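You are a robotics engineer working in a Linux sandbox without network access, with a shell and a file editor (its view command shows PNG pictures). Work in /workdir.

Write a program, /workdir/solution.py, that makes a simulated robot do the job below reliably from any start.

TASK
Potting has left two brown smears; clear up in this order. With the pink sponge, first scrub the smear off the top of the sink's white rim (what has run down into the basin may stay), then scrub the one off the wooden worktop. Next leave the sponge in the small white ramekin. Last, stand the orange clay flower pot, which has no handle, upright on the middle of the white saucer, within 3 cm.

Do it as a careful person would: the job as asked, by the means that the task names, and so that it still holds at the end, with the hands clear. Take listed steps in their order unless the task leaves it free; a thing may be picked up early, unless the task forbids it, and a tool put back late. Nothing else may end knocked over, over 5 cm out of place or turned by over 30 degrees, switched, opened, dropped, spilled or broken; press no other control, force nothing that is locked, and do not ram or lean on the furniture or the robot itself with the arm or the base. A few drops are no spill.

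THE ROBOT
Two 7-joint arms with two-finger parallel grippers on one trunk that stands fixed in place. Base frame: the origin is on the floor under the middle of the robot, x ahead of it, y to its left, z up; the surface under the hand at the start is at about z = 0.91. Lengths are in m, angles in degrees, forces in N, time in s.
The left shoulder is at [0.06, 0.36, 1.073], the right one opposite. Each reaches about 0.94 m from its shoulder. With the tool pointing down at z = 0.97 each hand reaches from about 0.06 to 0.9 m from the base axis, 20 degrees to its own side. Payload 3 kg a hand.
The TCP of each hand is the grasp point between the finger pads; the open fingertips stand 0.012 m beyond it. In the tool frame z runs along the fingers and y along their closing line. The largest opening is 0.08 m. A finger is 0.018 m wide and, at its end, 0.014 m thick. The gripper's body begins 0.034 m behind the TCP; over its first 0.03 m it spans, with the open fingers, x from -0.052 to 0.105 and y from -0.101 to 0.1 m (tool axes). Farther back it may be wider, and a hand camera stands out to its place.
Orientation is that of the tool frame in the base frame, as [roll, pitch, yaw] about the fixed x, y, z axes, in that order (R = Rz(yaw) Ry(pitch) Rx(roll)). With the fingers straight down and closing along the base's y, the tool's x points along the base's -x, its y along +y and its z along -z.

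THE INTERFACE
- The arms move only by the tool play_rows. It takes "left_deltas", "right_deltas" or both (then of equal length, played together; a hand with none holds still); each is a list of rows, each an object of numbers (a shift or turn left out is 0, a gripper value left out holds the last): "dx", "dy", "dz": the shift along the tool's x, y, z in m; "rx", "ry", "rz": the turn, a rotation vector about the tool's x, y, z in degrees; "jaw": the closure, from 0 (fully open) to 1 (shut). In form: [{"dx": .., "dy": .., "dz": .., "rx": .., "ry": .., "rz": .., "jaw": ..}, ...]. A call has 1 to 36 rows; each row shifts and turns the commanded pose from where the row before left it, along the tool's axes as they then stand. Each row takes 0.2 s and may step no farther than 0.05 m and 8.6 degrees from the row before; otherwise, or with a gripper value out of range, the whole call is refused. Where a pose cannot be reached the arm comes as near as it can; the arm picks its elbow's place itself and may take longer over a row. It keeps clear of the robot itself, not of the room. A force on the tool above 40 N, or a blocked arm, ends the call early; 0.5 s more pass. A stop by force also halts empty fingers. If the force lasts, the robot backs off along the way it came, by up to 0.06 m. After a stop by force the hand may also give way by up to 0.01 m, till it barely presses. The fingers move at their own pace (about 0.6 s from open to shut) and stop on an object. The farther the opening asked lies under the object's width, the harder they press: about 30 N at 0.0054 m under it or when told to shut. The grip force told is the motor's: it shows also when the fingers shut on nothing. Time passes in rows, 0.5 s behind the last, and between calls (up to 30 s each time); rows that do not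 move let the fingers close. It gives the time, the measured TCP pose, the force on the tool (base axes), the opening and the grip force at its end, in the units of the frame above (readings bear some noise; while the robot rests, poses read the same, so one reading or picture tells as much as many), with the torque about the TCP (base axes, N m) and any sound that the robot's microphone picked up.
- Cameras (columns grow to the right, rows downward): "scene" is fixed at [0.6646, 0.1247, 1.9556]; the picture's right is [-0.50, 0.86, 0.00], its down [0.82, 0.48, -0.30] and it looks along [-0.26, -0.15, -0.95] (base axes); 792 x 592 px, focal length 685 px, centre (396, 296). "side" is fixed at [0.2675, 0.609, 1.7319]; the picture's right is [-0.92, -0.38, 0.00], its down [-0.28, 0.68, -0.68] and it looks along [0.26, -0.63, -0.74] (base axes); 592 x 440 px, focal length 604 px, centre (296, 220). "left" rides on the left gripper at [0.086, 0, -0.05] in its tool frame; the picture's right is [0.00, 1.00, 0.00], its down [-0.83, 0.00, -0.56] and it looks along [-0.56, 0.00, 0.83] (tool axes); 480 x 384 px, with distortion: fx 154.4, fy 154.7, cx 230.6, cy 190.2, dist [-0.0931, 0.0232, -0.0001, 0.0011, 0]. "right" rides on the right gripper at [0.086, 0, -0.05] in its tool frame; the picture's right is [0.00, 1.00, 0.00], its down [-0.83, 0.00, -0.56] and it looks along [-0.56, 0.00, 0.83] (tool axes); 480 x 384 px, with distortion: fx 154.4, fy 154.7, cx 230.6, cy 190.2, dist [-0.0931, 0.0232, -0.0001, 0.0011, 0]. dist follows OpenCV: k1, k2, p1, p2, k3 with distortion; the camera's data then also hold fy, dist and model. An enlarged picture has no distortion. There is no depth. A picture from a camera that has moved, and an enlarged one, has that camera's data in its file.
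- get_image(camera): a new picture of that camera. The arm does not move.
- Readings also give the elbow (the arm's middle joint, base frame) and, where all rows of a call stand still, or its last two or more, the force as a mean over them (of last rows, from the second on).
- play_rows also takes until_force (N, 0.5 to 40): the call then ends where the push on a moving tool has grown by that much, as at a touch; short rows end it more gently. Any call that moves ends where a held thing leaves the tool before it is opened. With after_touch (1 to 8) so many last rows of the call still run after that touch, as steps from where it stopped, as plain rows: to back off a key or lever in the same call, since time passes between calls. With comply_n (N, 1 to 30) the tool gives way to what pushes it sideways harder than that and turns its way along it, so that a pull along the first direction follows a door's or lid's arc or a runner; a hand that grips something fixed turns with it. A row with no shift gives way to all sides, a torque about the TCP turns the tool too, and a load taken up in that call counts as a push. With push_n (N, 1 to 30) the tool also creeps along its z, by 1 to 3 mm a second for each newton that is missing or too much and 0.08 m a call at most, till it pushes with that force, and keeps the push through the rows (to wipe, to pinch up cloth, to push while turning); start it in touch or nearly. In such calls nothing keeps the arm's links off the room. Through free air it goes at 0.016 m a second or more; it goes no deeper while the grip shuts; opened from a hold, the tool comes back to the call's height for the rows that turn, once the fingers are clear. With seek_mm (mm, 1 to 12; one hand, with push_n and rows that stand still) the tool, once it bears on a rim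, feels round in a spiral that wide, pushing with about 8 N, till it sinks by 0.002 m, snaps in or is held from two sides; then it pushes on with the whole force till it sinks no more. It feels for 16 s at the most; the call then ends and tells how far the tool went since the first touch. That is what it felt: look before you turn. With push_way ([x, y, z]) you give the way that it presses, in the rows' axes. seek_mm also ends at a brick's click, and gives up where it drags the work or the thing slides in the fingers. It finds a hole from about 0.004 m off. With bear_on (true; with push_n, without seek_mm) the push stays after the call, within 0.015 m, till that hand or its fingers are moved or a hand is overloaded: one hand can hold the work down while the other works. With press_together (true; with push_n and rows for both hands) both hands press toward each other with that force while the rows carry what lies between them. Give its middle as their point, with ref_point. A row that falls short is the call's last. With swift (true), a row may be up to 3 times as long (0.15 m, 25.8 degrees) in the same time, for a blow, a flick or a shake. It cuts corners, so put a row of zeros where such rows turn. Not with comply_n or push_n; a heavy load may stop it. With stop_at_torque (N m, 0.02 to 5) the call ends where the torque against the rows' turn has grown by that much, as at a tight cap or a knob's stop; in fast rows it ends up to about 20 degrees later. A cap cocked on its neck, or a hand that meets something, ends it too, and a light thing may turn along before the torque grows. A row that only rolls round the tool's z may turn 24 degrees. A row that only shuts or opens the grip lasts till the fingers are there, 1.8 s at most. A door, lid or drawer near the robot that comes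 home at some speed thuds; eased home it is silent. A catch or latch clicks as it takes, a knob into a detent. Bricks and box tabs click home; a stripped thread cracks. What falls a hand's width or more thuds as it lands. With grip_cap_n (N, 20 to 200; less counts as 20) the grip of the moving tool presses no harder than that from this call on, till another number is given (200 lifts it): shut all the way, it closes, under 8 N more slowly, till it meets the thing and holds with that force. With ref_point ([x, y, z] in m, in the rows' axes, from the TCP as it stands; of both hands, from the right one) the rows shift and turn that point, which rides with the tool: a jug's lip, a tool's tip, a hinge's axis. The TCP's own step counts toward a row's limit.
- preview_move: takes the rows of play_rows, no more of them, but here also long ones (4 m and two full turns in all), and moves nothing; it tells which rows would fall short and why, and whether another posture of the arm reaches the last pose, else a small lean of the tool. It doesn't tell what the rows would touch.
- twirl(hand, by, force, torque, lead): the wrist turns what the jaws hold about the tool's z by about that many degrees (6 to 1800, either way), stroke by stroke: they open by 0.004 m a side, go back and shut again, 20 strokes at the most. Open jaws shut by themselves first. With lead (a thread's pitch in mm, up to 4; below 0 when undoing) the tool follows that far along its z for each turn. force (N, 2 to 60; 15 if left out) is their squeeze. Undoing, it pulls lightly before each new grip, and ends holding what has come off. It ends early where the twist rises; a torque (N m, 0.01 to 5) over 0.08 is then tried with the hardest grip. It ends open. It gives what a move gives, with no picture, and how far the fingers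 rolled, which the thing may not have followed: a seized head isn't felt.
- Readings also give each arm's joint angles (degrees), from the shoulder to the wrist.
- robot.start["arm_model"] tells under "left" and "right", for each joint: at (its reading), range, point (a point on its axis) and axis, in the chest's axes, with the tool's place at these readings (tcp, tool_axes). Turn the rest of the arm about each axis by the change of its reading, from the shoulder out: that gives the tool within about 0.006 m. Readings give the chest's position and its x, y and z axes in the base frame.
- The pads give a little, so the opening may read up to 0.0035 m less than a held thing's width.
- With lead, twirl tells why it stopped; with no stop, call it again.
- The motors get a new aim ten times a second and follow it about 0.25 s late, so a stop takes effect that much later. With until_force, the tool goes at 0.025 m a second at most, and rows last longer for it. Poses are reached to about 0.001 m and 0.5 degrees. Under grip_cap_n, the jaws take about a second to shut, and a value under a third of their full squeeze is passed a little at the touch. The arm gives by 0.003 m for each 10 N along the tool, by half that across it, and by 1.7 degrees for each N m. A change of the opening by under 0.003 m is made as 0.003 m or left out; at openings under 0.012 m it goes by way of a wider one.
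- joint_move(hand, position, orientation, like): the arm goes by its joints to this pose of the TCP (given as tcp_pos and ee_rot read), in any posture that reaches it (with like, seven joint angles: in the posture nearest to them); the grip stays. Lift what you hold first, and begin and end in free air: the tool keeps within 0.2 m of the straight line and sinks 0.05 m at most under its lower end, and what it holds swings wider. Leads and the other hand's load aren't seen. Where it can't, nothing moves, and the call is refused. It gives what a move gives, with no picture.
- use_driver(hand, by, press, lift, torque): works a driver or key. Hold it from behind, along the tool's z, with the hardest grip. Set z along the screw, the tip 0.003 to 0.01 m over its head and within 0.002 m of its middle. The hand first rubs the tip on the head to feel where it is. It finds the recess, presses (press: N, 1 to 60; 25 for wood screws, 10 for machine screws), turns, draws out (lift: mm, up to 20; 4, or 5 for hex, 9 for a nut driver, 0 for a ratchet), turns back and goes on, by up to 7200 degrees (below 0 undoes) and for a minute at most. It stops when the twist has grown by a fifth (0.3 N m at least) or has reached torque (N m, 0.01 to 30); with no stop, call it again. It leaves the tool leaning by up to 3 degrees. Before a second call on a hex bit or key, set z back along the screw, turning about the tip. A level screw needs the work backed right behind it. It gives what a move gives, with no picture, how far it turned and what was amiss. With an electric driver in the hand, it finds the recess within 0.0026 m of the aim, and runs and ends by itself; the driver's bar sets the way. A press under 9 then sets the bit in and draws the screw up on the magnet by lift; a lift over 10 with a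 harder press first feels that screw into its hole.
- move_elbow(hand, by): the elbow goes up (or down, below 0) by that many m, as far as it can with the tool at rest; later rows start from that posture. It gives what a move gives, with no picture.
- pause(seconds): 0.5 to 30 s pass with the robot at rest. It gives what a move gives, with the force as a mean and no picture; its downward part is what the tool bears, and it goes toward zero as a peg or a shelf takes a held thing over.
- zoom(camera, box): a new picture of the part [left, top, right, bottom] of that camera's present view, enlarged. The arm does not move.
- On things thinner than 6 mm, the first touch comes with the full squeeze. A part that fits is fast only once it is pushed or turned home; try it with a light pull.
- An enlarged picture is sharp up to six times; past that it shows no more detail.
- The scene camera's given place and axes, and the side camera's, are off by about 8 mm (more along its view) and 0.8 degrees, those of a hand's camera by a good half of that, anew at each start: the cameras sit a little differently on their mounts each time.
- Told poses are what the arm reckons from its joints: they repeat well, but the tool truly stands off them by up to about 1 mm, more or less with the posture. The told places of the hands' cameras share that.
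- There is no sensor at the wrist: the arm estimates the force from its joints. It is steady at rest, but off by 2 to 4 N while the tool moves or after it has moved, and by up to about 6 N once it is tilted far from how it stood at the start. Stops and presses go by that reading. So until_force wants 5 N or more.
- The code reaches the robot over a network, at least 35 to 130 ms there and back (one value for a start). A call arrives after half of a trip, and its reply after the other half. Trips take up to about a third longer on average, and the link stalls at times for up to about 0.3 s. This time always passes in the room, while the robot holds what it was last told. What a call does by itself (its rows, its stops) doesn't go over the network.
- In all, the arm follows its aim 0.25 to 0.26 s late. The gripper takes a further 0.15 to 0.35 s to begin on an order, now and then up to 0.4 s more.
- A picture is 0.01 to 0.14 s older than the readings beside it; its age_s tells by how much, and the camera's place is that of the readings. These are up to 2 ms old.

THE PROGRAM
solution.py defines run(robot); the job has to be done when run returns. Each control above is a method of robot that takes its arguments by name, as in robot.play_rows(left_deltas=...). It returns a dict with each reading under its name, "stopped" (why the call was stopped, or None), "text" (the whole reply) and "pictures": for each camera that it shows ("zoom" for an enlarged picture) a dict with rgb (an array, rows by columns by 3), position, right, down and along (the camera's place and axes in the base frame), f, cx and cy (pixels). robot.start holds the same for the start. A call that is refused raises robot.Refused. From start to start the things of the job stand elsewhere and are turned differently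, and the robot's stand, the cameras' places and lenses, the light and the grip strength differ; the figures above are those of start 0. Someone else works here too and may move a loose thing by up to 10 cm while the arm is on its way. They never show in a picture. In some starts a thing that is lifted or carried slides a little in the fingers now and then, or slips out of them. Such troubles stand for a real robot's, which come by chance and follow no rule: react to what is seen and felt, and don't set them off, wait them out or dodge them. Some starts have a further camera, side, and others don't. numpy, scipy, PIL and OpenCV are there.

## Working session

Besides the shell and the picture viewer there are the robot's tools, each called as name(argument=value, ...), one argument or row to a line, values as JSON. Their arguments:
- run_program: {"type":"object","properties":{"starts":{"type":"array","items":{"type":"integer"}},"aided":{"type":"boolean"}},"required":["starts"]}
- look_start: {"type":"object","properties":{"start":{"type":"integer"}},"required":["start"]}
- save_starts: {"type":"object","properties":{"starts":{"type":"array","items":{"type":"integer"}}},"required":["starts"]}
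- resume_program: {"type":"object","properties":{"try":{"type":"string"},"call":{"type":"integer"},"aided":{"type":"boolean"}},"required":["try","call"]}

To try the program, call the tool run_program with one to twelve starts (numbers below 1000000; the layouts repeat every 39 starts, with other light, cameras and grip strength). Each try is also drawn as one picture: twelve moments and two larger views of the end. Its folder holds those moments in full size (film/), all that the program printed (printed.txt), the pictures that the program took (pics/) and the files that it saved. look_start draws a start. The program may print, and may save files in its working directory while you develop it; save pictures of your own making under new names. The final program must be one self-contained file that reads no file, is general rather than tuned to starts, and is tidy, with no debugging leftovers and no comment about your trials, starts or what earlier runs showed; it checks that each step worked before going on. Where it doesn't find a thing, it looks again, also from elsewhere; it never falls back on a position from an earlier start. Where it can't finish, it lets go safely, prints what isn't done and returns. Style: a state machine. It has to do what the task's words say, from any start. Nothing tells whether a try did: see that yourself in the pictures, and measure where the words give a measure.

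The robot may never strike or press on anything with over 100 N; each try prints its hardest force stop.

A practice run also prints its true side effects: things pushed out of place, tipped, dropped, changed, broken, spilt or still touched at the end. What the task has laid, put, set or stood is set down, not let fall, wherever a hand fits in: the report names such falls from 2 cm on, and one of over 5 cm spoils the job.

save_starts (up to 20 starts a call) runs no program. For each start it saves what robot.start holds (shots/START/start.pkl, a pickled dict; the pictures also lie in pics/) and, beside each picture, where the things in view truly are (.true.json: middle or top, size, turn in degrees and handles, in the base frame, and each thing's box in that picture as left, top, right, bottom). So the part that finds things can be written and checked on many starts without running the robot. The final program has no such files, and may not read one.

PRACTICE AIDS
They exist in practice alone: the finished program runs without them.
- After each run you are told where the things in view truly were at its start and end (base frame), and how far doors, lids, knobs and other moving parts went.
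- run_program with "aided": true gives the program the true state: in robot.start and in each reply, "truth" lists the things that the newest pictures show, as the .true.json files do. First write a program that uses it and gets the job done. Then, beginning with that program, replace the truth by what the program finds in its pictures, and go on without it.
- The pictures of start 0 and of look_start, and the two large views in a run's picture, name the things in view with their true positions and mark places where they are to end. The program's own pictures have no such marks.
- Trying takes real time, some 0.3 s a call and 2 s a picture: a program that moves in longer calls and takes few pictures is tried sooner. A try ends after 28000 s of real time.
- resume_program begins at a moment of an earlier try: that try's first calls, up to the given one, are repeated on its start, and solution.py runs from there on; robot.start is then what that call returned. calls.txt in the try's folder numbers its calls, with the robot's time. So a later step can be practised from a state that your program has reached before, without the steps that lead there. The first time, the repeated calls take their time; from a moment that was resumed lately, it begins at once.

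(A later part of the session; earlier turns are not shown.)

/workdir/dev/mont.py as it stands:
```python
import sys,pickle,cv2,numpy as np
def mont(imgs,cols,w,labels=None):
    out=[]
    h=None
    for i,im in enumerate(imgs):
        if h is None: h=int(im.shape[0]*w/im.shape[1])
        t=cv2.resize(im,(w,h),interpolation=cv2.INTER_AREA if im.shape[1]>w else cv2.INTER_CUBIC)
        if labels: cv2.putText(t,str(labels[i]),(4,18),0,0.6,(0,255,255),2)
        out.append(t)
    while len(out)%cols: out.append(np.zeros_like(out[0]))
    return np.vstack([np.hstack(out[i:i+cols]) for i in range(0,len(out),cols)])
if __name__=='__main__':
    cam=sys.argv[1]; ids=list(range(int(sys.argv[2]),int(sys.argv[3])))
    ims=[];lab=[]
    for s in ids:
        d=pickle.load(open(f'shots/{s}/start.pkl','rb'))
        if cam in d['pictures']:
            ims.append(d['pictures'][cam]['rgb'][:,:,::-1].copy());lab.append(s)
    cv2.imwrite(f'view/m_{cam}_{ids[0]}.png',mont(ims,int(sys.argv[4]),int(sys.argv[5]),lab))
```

View /workdir/view/m_scene_0.png

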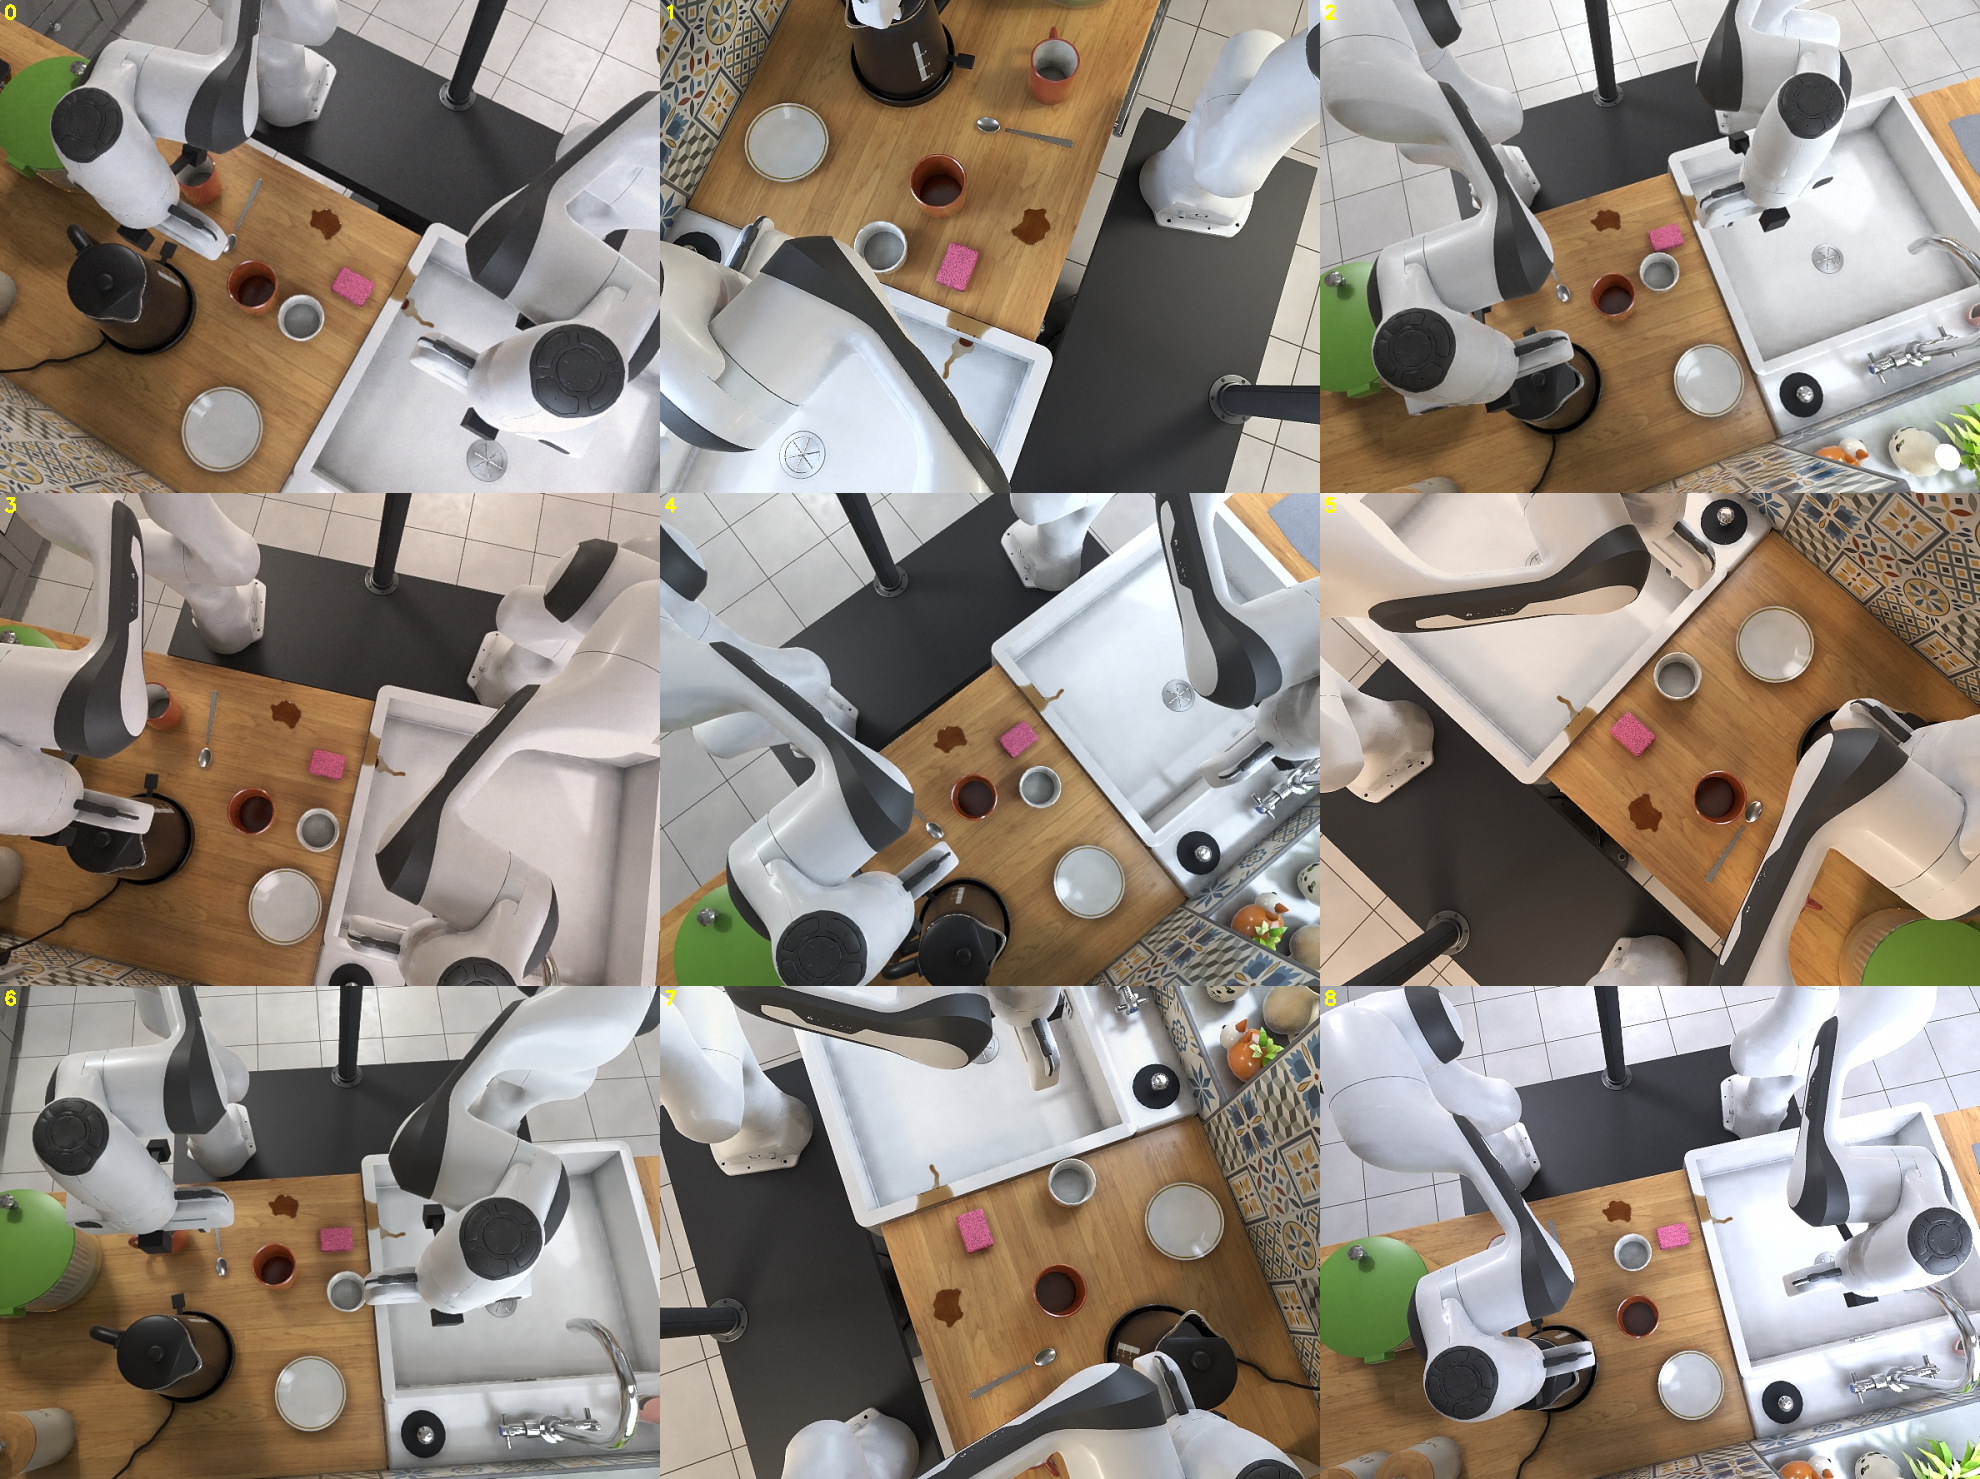

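View /workdir/view/m_scene_9.png

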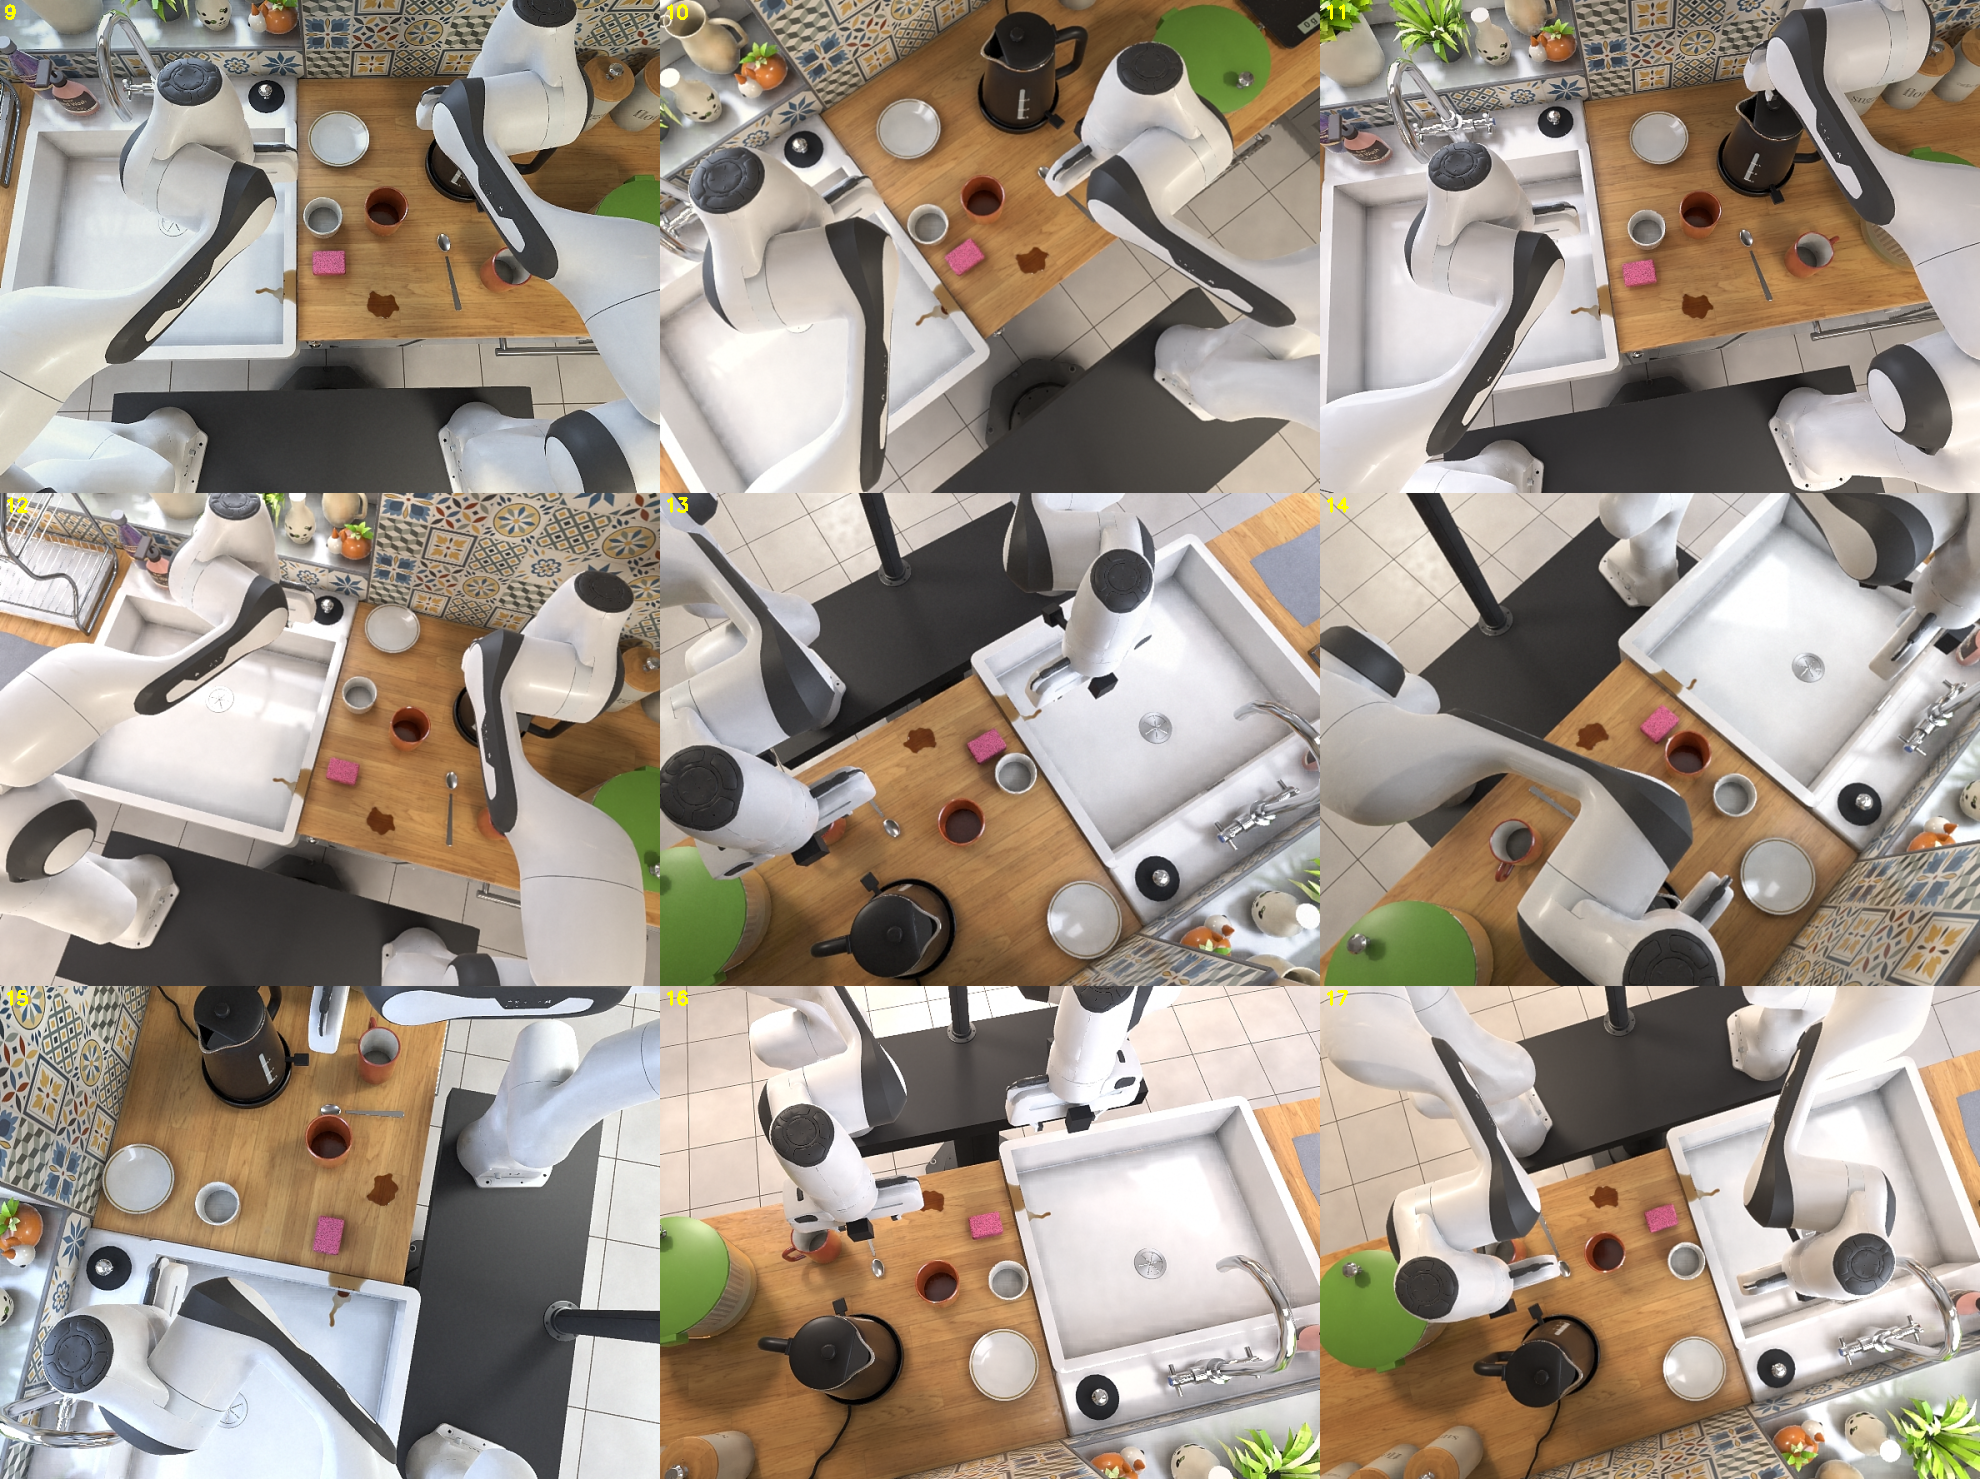

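```bash
cd /workdir; cat > dev/tab.py <<'E'
import json,pickle,glob,sys,numpy as np
names=set()
for s in range(40):
    d=pickle.load(open(f'shots/{s}/start.pkl','rb'))
    T={}
    for f in glob.glob(f'shots/{s}/pics/*.true.json'):
        for t in json.load(open(f))['things']: T[t['name']]=t
    names|=set(T)
    def c(n): 
        return ' '.join('%.3f'%v for v in T[n]['centre'][:2]) if n in T else '-'
    sp=np.array(T['pink sponge']['corners']); e1=sp[1]-sp[0]; e2=sp[2]-sp[1]
    if np.linalg.norm(e2)>np.linalg.norm(e1): e1,e2=e2,e1
    print(s,'sp',c('pink sponge'),'%.0f %.3f %.3f'%(np.degrees(np.arctan2(e1[1],e1[0]))%180,np.linalg.norm(e1),np.linalg.norm(e2)),T['pink sponge']['top_z'],'| ram',c('ramekin'),T['ramekin']['size'][1:],'| pot',c('flower pot'),T['flower pot']['size'][1:],'| sau',c('saucer'),T['saucer']['size'][1:],'| ket',c('kettle'),'| tap',c('cold tap'), 'side' in d['pictures'])
print(names)
E
python3 dev/tab.py
```

```text
0 sp 0.430 0.030 90 0.066 0.046 0.935 | ram 0.533 -0.020 [0.084, 0.045] | pot 0.530 -0.120 [0.09, 0.08] | sau 0.765 -0.041 [0.14, 0.021] | ket 0.645 -0.313 | tap 0.830 0.324 True
1 sp 0.380 -0.020 90 0.066 0.046 0.935 | ram 0.503 -0.002 [0.084, 0.045] | pot 0.452 -0.126 [0.09, 0.08] | sau 0.726 -0.114 [0.14, 0.021] | ket 0.595 -0.363 | tap 0.780 0.274 True
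2 sp 0.380 -0.020 90 0.066 0.046 0.935 | ram 0.456 -0.063 [0.084, 0.045] | pot 0.480 -0.170 [0.09, 0.08] | sau 0.694 -0.041 [0.14, 0.021] | ket 0.595 -0.363 | tap - True
3 sp 0.380 -0.020 90 0.066 0.046 0.935 | ram 0.514 -0.007 [0.084, 0.045] | pot 0.510 -0.136 [0.09, 0.08] | sau 0.668 -0.035 [0.14, 0.021] | ket 0.595 -0.363 | tap 0.780 0.274 True
4 sp 0.380 -0.020 90 0.066 0.046 0.935 | ram 0.485 -0.049 [0.084, 0.045] | pot 0.422 -0.165 [0.09, 0.08] | sau 0.691 -0.086 [0.14, 0.021] | ket 0.595 -0.363 | tap 0.780 0.274 True
5 sp 0.380 -0.020 90 0.066 0.046 0.935 | ram 0.507 -0.011 [0.084, 0.045] | pot 0.396 -0.203 [0.09, 0.08] | sau 0.672 -0.099 [0.14, 0.021] | ket 0.595 -0.363 | tap 0.780 0.274 True
6 sp 0.380 -0.070 90 0.066 0.046 0.935 | ram 0.500 -0.056 [0.084, 0.045] | pot 0.443 -0.200 [0.09, 0.08] | sau 0.692 -0.142 [0.14, 0.021] | ket 0.595 -0.413 | tap 0.780 0.224 True
7 sp 0.380 -0.020 90 0.066 0.046 0.935 | ram 0.569 0.001 [0.084, 0.045] | pot 0.480 -0.170 [0.09, 0.08] | sau 0.737 -0.128 [0.14, 0.021] | ket 0.595 -0.363 | tap 0.780 0.274 True
8 sp 0.380 0.030 90 0.066 0.046 0.935 | ram 0.402 -0.068 [0.084, 0.045] | pot 0.543 -0.087 [0.09, 0.08] | sau 0.704 -0.008 [0.14, 0.021] | ket 0.595 -0.313 | tap 0.780 0.324 True
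9 sp 0.430 -0.020 90 0.066 0.046 0.935 | ram 0.526 -0.009 [0.084, 0.045] | pot 0.532 -0.140 [0.09, 0.08] | sau 0.721 -0.046 [0.14, 0.021] | ket 0.645 -0.363 | tap 0.830 0.274 True
10 sp 0.530 -0.070 90 0.066 0.046 0.935 | ram 0.626 -0.049 [0.084, 0.045] | pot 0.597 -0.169 [0.09, 0.08] | sau 0.834 -0.140 [0.14, 0.021] | ket 0.745 -0.413 | tap 0.930 0.224 True
11 sp 0.430 -0.020 90 0.066 0.046 0.935 | ram 0.521 -0.052 [0.084, 0.045] | pot 0.530 -0.170 [0.09, 0.08] | sau 0.750 -0.118 [0.14, 0.021] | ket 0.645 -0.363 | tap - True
12 sp 0.430 -0.070 90 0.066 0.046 0.935 | ram 0.619 -0.064 [0.084, 0.045] | pot 0.557 -0.194 [0.09, 0.08] | sau 0.823 -0.103 [0.14, 0.021] | ket 0.645 -0.413 | tap 0.830 0.224 True
13 sp 0.430 -0.070 90 0.066 0.046 0.935 | ram 0.515 -0.054 [0.084, 0.045] | pot 0.546 -0.197 [0.09, 0.08] | sau 0.818 -0.091 [0.14, 0.021] | ket 0.645 -0.413 | tap - True
14 sp 0.380 0.030 90 0.066 0.046 0.935 | ram 0.589 0.014 [0.084, 0.045] | pot 0.472 0.008 [0.09, 0.08] | sau 0.747 -0.043 [0.14, 0.021] | ket 0.595 -0.313 | tap 0.780 0.324 True
15 sp 0.380 -0.070 90 0.066 0.046 0.935 | ram 0.598 -0.088 [0.084, 0.045] | pot 0.412 -0.243 [0.09, 0.08] | sau 0.766 -0.111 [0.14, 0.021] | ket 0.595 -0.413 | tap 0.780 0.224 True
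16 sp 0.530 -0.070 90 0.066 0.046 0.935 | ram 0.668 -0.051 [0.084, 0.045] | pot 0.648 -0.194 [0.09, 0.08] | sau 0.830 -0.096 [0.14, 0.021] | ket 0.745 -0.413 | tap - True
17 sp 0.430 -0.070 90 0.066 0.046 0.935 | ram 0.542 -0.048 [0.084, 0.045] | pot 0.471 -0.213 [0.09, 0.08] | sau 0.776 -0.103 [0.14, 0.021] | ket 0.645 -0.413 | tap 0.830 0.224 True
18 sp 0.380 -0.020 90 0.066 0.046 0.935 | ram 0.486 -0.045 [0.084, 0.045] | pot 0.480 -0.170 [0.09, 0.08] | sau 0.742 -0.078 [0.14, 0.021] | ket 0.595 -0.363 | tap 0.780 0.274 True
19 sp 0.380 -0.070 90 0.066 0.046 0.935 | ram 0.521 -0.041 [0.084, 0.045] | pot 0.495 -0.172 [0.09, 0.08] | sau 0.758 -0.082 [0.14, 0.021] | ket 0.595 -0.413 | tap - True
20 sp 0.380 -0.070 90 0.066 0.046 0.935 | ram 0.466 -0.065 [0.084, 0.045] | pot 0.439 -0.202 [0.09, 0.08] | sau 0.710 -0.094 [0.14, 0.021] | ket 0.595 -0.413 | tap 0.780 0.224 True
21 sp 0.380 -0.020 90 0.066 0.046 0.935 | ram 0.477 0.002 [0.084, 0.045] | pot 0.416 -0.201 [0.09, 0.08] | sau 0.719 -0.025 [0.14, 0.021] | ket 0.595 -0.363 | tap 0.780 0.274 True
22 sp 0.380 -0.020 90 0.066 0.046 0.935 | ram 0.518 -0.012 [0.084, 0.045] | pot 0.439 -0.147 [0.09, 0.08] | sau 0.727 -0.064 [0.14, 0.021] | ket 0.595 -0.363 | tap 0.780 0.274 True
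23 sp 0.380 -0.070 90 0.066 0.046 0.935 | ram 0.489 -0.093 [0.084, 0.045] | pot 0.480 -0.220 [0.09, 0.08] | sau 0.692 -0.175 [0.14, 0.021] | ket 0.595 -0.413 | tap 0.780 0.224 True
24 sp 0.380 -0.020 90 0.066 0.046 0.935 | ram 0.467 -0.015 [0.084, 0.045] | pot 0.480 -0.170 [0.09, 0.08] | sau 0.625 -0.088 [0.14, 0.021] | ket 0.595 -0.363 | tap - True
25 sp 0.430 -0.070 90 0.066 0.046 0.935 | ram 0.531 -0.060 [0.084, 0.045] | pot 0.463 -0.232 [0.09, 0.08] | sau 0.736 -0.116 [0.14, 0.021] | ket 0.645 -0.413 | tap 0.830 0.224 True
26 sp 0.380 0.030 90 0.066 0.046 0.935 | ram 0.469 0.010 [0.084, 0.045] | pot 0.400 -0.120 [0.09, 0.08] | sau 0.709 -0.071 [0.14, 0.021] | ket 0.595 -0.313 | tap 0.780 0.324 True
27 sp 0.430 -0.070 90 0.066 0.046 0.935 | ram 0.540 -0.042 [0.084, 0.045] | pot 0.477 -0.201 [0.09, 0.08] | sau 0.756 -0.073 [0.14, 0.021] | ket 0.645 -0.413 | tap 0.830 0.224 True
28 sp 0.430 -0.070 90 0.066 0.046 0.935 | ram 0.529 -0.078 [0.084, 0.045] | pot 0.590 -0.193 [0.09, 0.08] | sau 0.823 -0.141 [0.14, 0.021] | ket 0.645 -0.413 | tap 0.830 0.224 True
29 sp 0.430 -0.020 90 0.066 0.046 0.935 | ram 0.555 0.006 [0.084, 0.045] | pot 0.515 -0.121 [0.09, 0.08] | sau 0.758 -0.045 [0.14, 0.021] | ket 0.645 -0.363 | tap 0.830 0.274 True
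30 sp 0.380 -0.120 90 0.066 0.046 0.935 | ram 0.460 -0.118 [0.084, 0.045] | pot 0.403 -0.237 [0.09, 0.08] | sau 0.679 -0.230 [0.14, 0.021] | ket 0.595 -0.463 | tap - True
31 sp 0.430 -0.020 90 0.066 0.046 0.935 | ram 0.527 -0.002 [0.084, 0.045] | pot 0.530 -0.170 [0.09, 0.08] | sau 0.712 -0.097 [0.14, 0.021] | ket 0.645 -0.363 | tap 0.830 0.274 True
32 sp 0.380 -0.070 90 0.066 0.046 0.935 | ram 0.557 -0.062 [0.084, 0.045] | pot 0.477 -0.191 [0.09, 0.08] | sau 0.722 -0.110 [0.14, 0.021] | ket 0.595 -0.413 | tap - True
33 sp 0.430 -0.020 90 0.066 0.046 0.935 | ram 0.536 0.001 [0.084, 0.045] | pot 0.474 -0.135 [0.09, 0.08] | sau 0.744 -0.112 [0.14, 0.021] | ket 0.645 -0.363 | tap 0.830 0.274 True
34 sp 0.480 -0.020 90 0.066 0.046 0.935 | ram 0.654 0.004 [0.084, 0.045] | pot 0.560 -0.159 [0.09, 0.08] | sau 0.836 -0.046 [0.14, 0.021] | ket 0.695 -0.363 | tap 0.880 0.274 True
35 sp 0.380 0.030 90 0.066 0.046 0.935 | ram 0.496 0.047 [0.084, 0.045] | pot 0.449 -0.091 [0.09, 0.08] | sau 0.759 -0.025 [0.14, 0.021] | ket 0.595 -0.313 | tap 0.780 0.324 True
36 sp 0.380 -0.020 90 0.066 0.046 0.935 | ram 0.483 0.008 [0.084, 0.045] | pot 0.513 -0.105 [0.09, 0.08] | sau 0.751 -0.059 [0.14, 0.021] | ket 0.595 -0.363 | tap - True
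37 sp 0.430 -0.070 90 0.066 0.046 0.935 | ram 0.535 -0.050 [0.084, 0.045] | pot 0.503 -0.184 [0.09, 0.08] | sau 0.682 -0.084 [0.14, 0.021] | ket 0.645 -0.413 | tap - True
38 sp 0.430 -0.070 90 0.066 0.046 0.935 | ram 0.580 -0.044 [0.084, 0.045] | pot 0.567 -0.179 [0.09, 0.08] | sau 0.772 -0.074 [0.14, 0.021] | ket 0.645 -0.413 | tap 0.830 0.224 True
39 sp 0.430 0.030 90 0.066 0.046 0.935 | ram 0.533 -0.020 [0.084, 0.045] | pot 0.530 -0.120 [0.09, 0.08] | sau 0.765 -0.041 [0.14, 0.021] | ket 0.645 -0.313 | tap 0.830 0.324 True
{'hot tap', 'pink sponge', 'long spoon', 'fox planter', 'ramekin', 'kettle switch', 'kettle lid', 'kettle plug', 'young spider plant', 'vinegar cruet', 'kettle socket switch', 'sugar canister lid', 'red mug', 'kettle base', 'salad spinner lid', 'kettle', 'hand soap pump', 'tap spout', 'saucer', 'cold tap', 'salad spinner basket', 'flower pot', 'sink plug', 'kettle cord', 'sugar canister'}
```

```bash
cd /workdir; python3 dev/mont.py scene 18 30 4 500; python3 dev/mont.py scene 30 40 4 500; python3 dev/mont.py side 0 16 4 500; python3 - <<'E'
import pickle,cv2,numpy as np
d=pickle.load(open('shots/0/start.pkl','rb'))
im=d['pictures']['scene']['rgb'][:,:,::-1]
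a=cv2.resize(im[230:440,260:560],None,fx=4,fy=4,interpolation=cv2.INTER_CUBIC)
im=d['pictures']['side']['rgb'][:,:,::-1]
b=cv2.resize(im[140:440,170:470],None,fx=4,fy=4,interpolation=cv2.INTER_CUBIC)
cv2.imwrite('view/z.png',np.vstack([a,b]))
E
```

```text
(no output)
```

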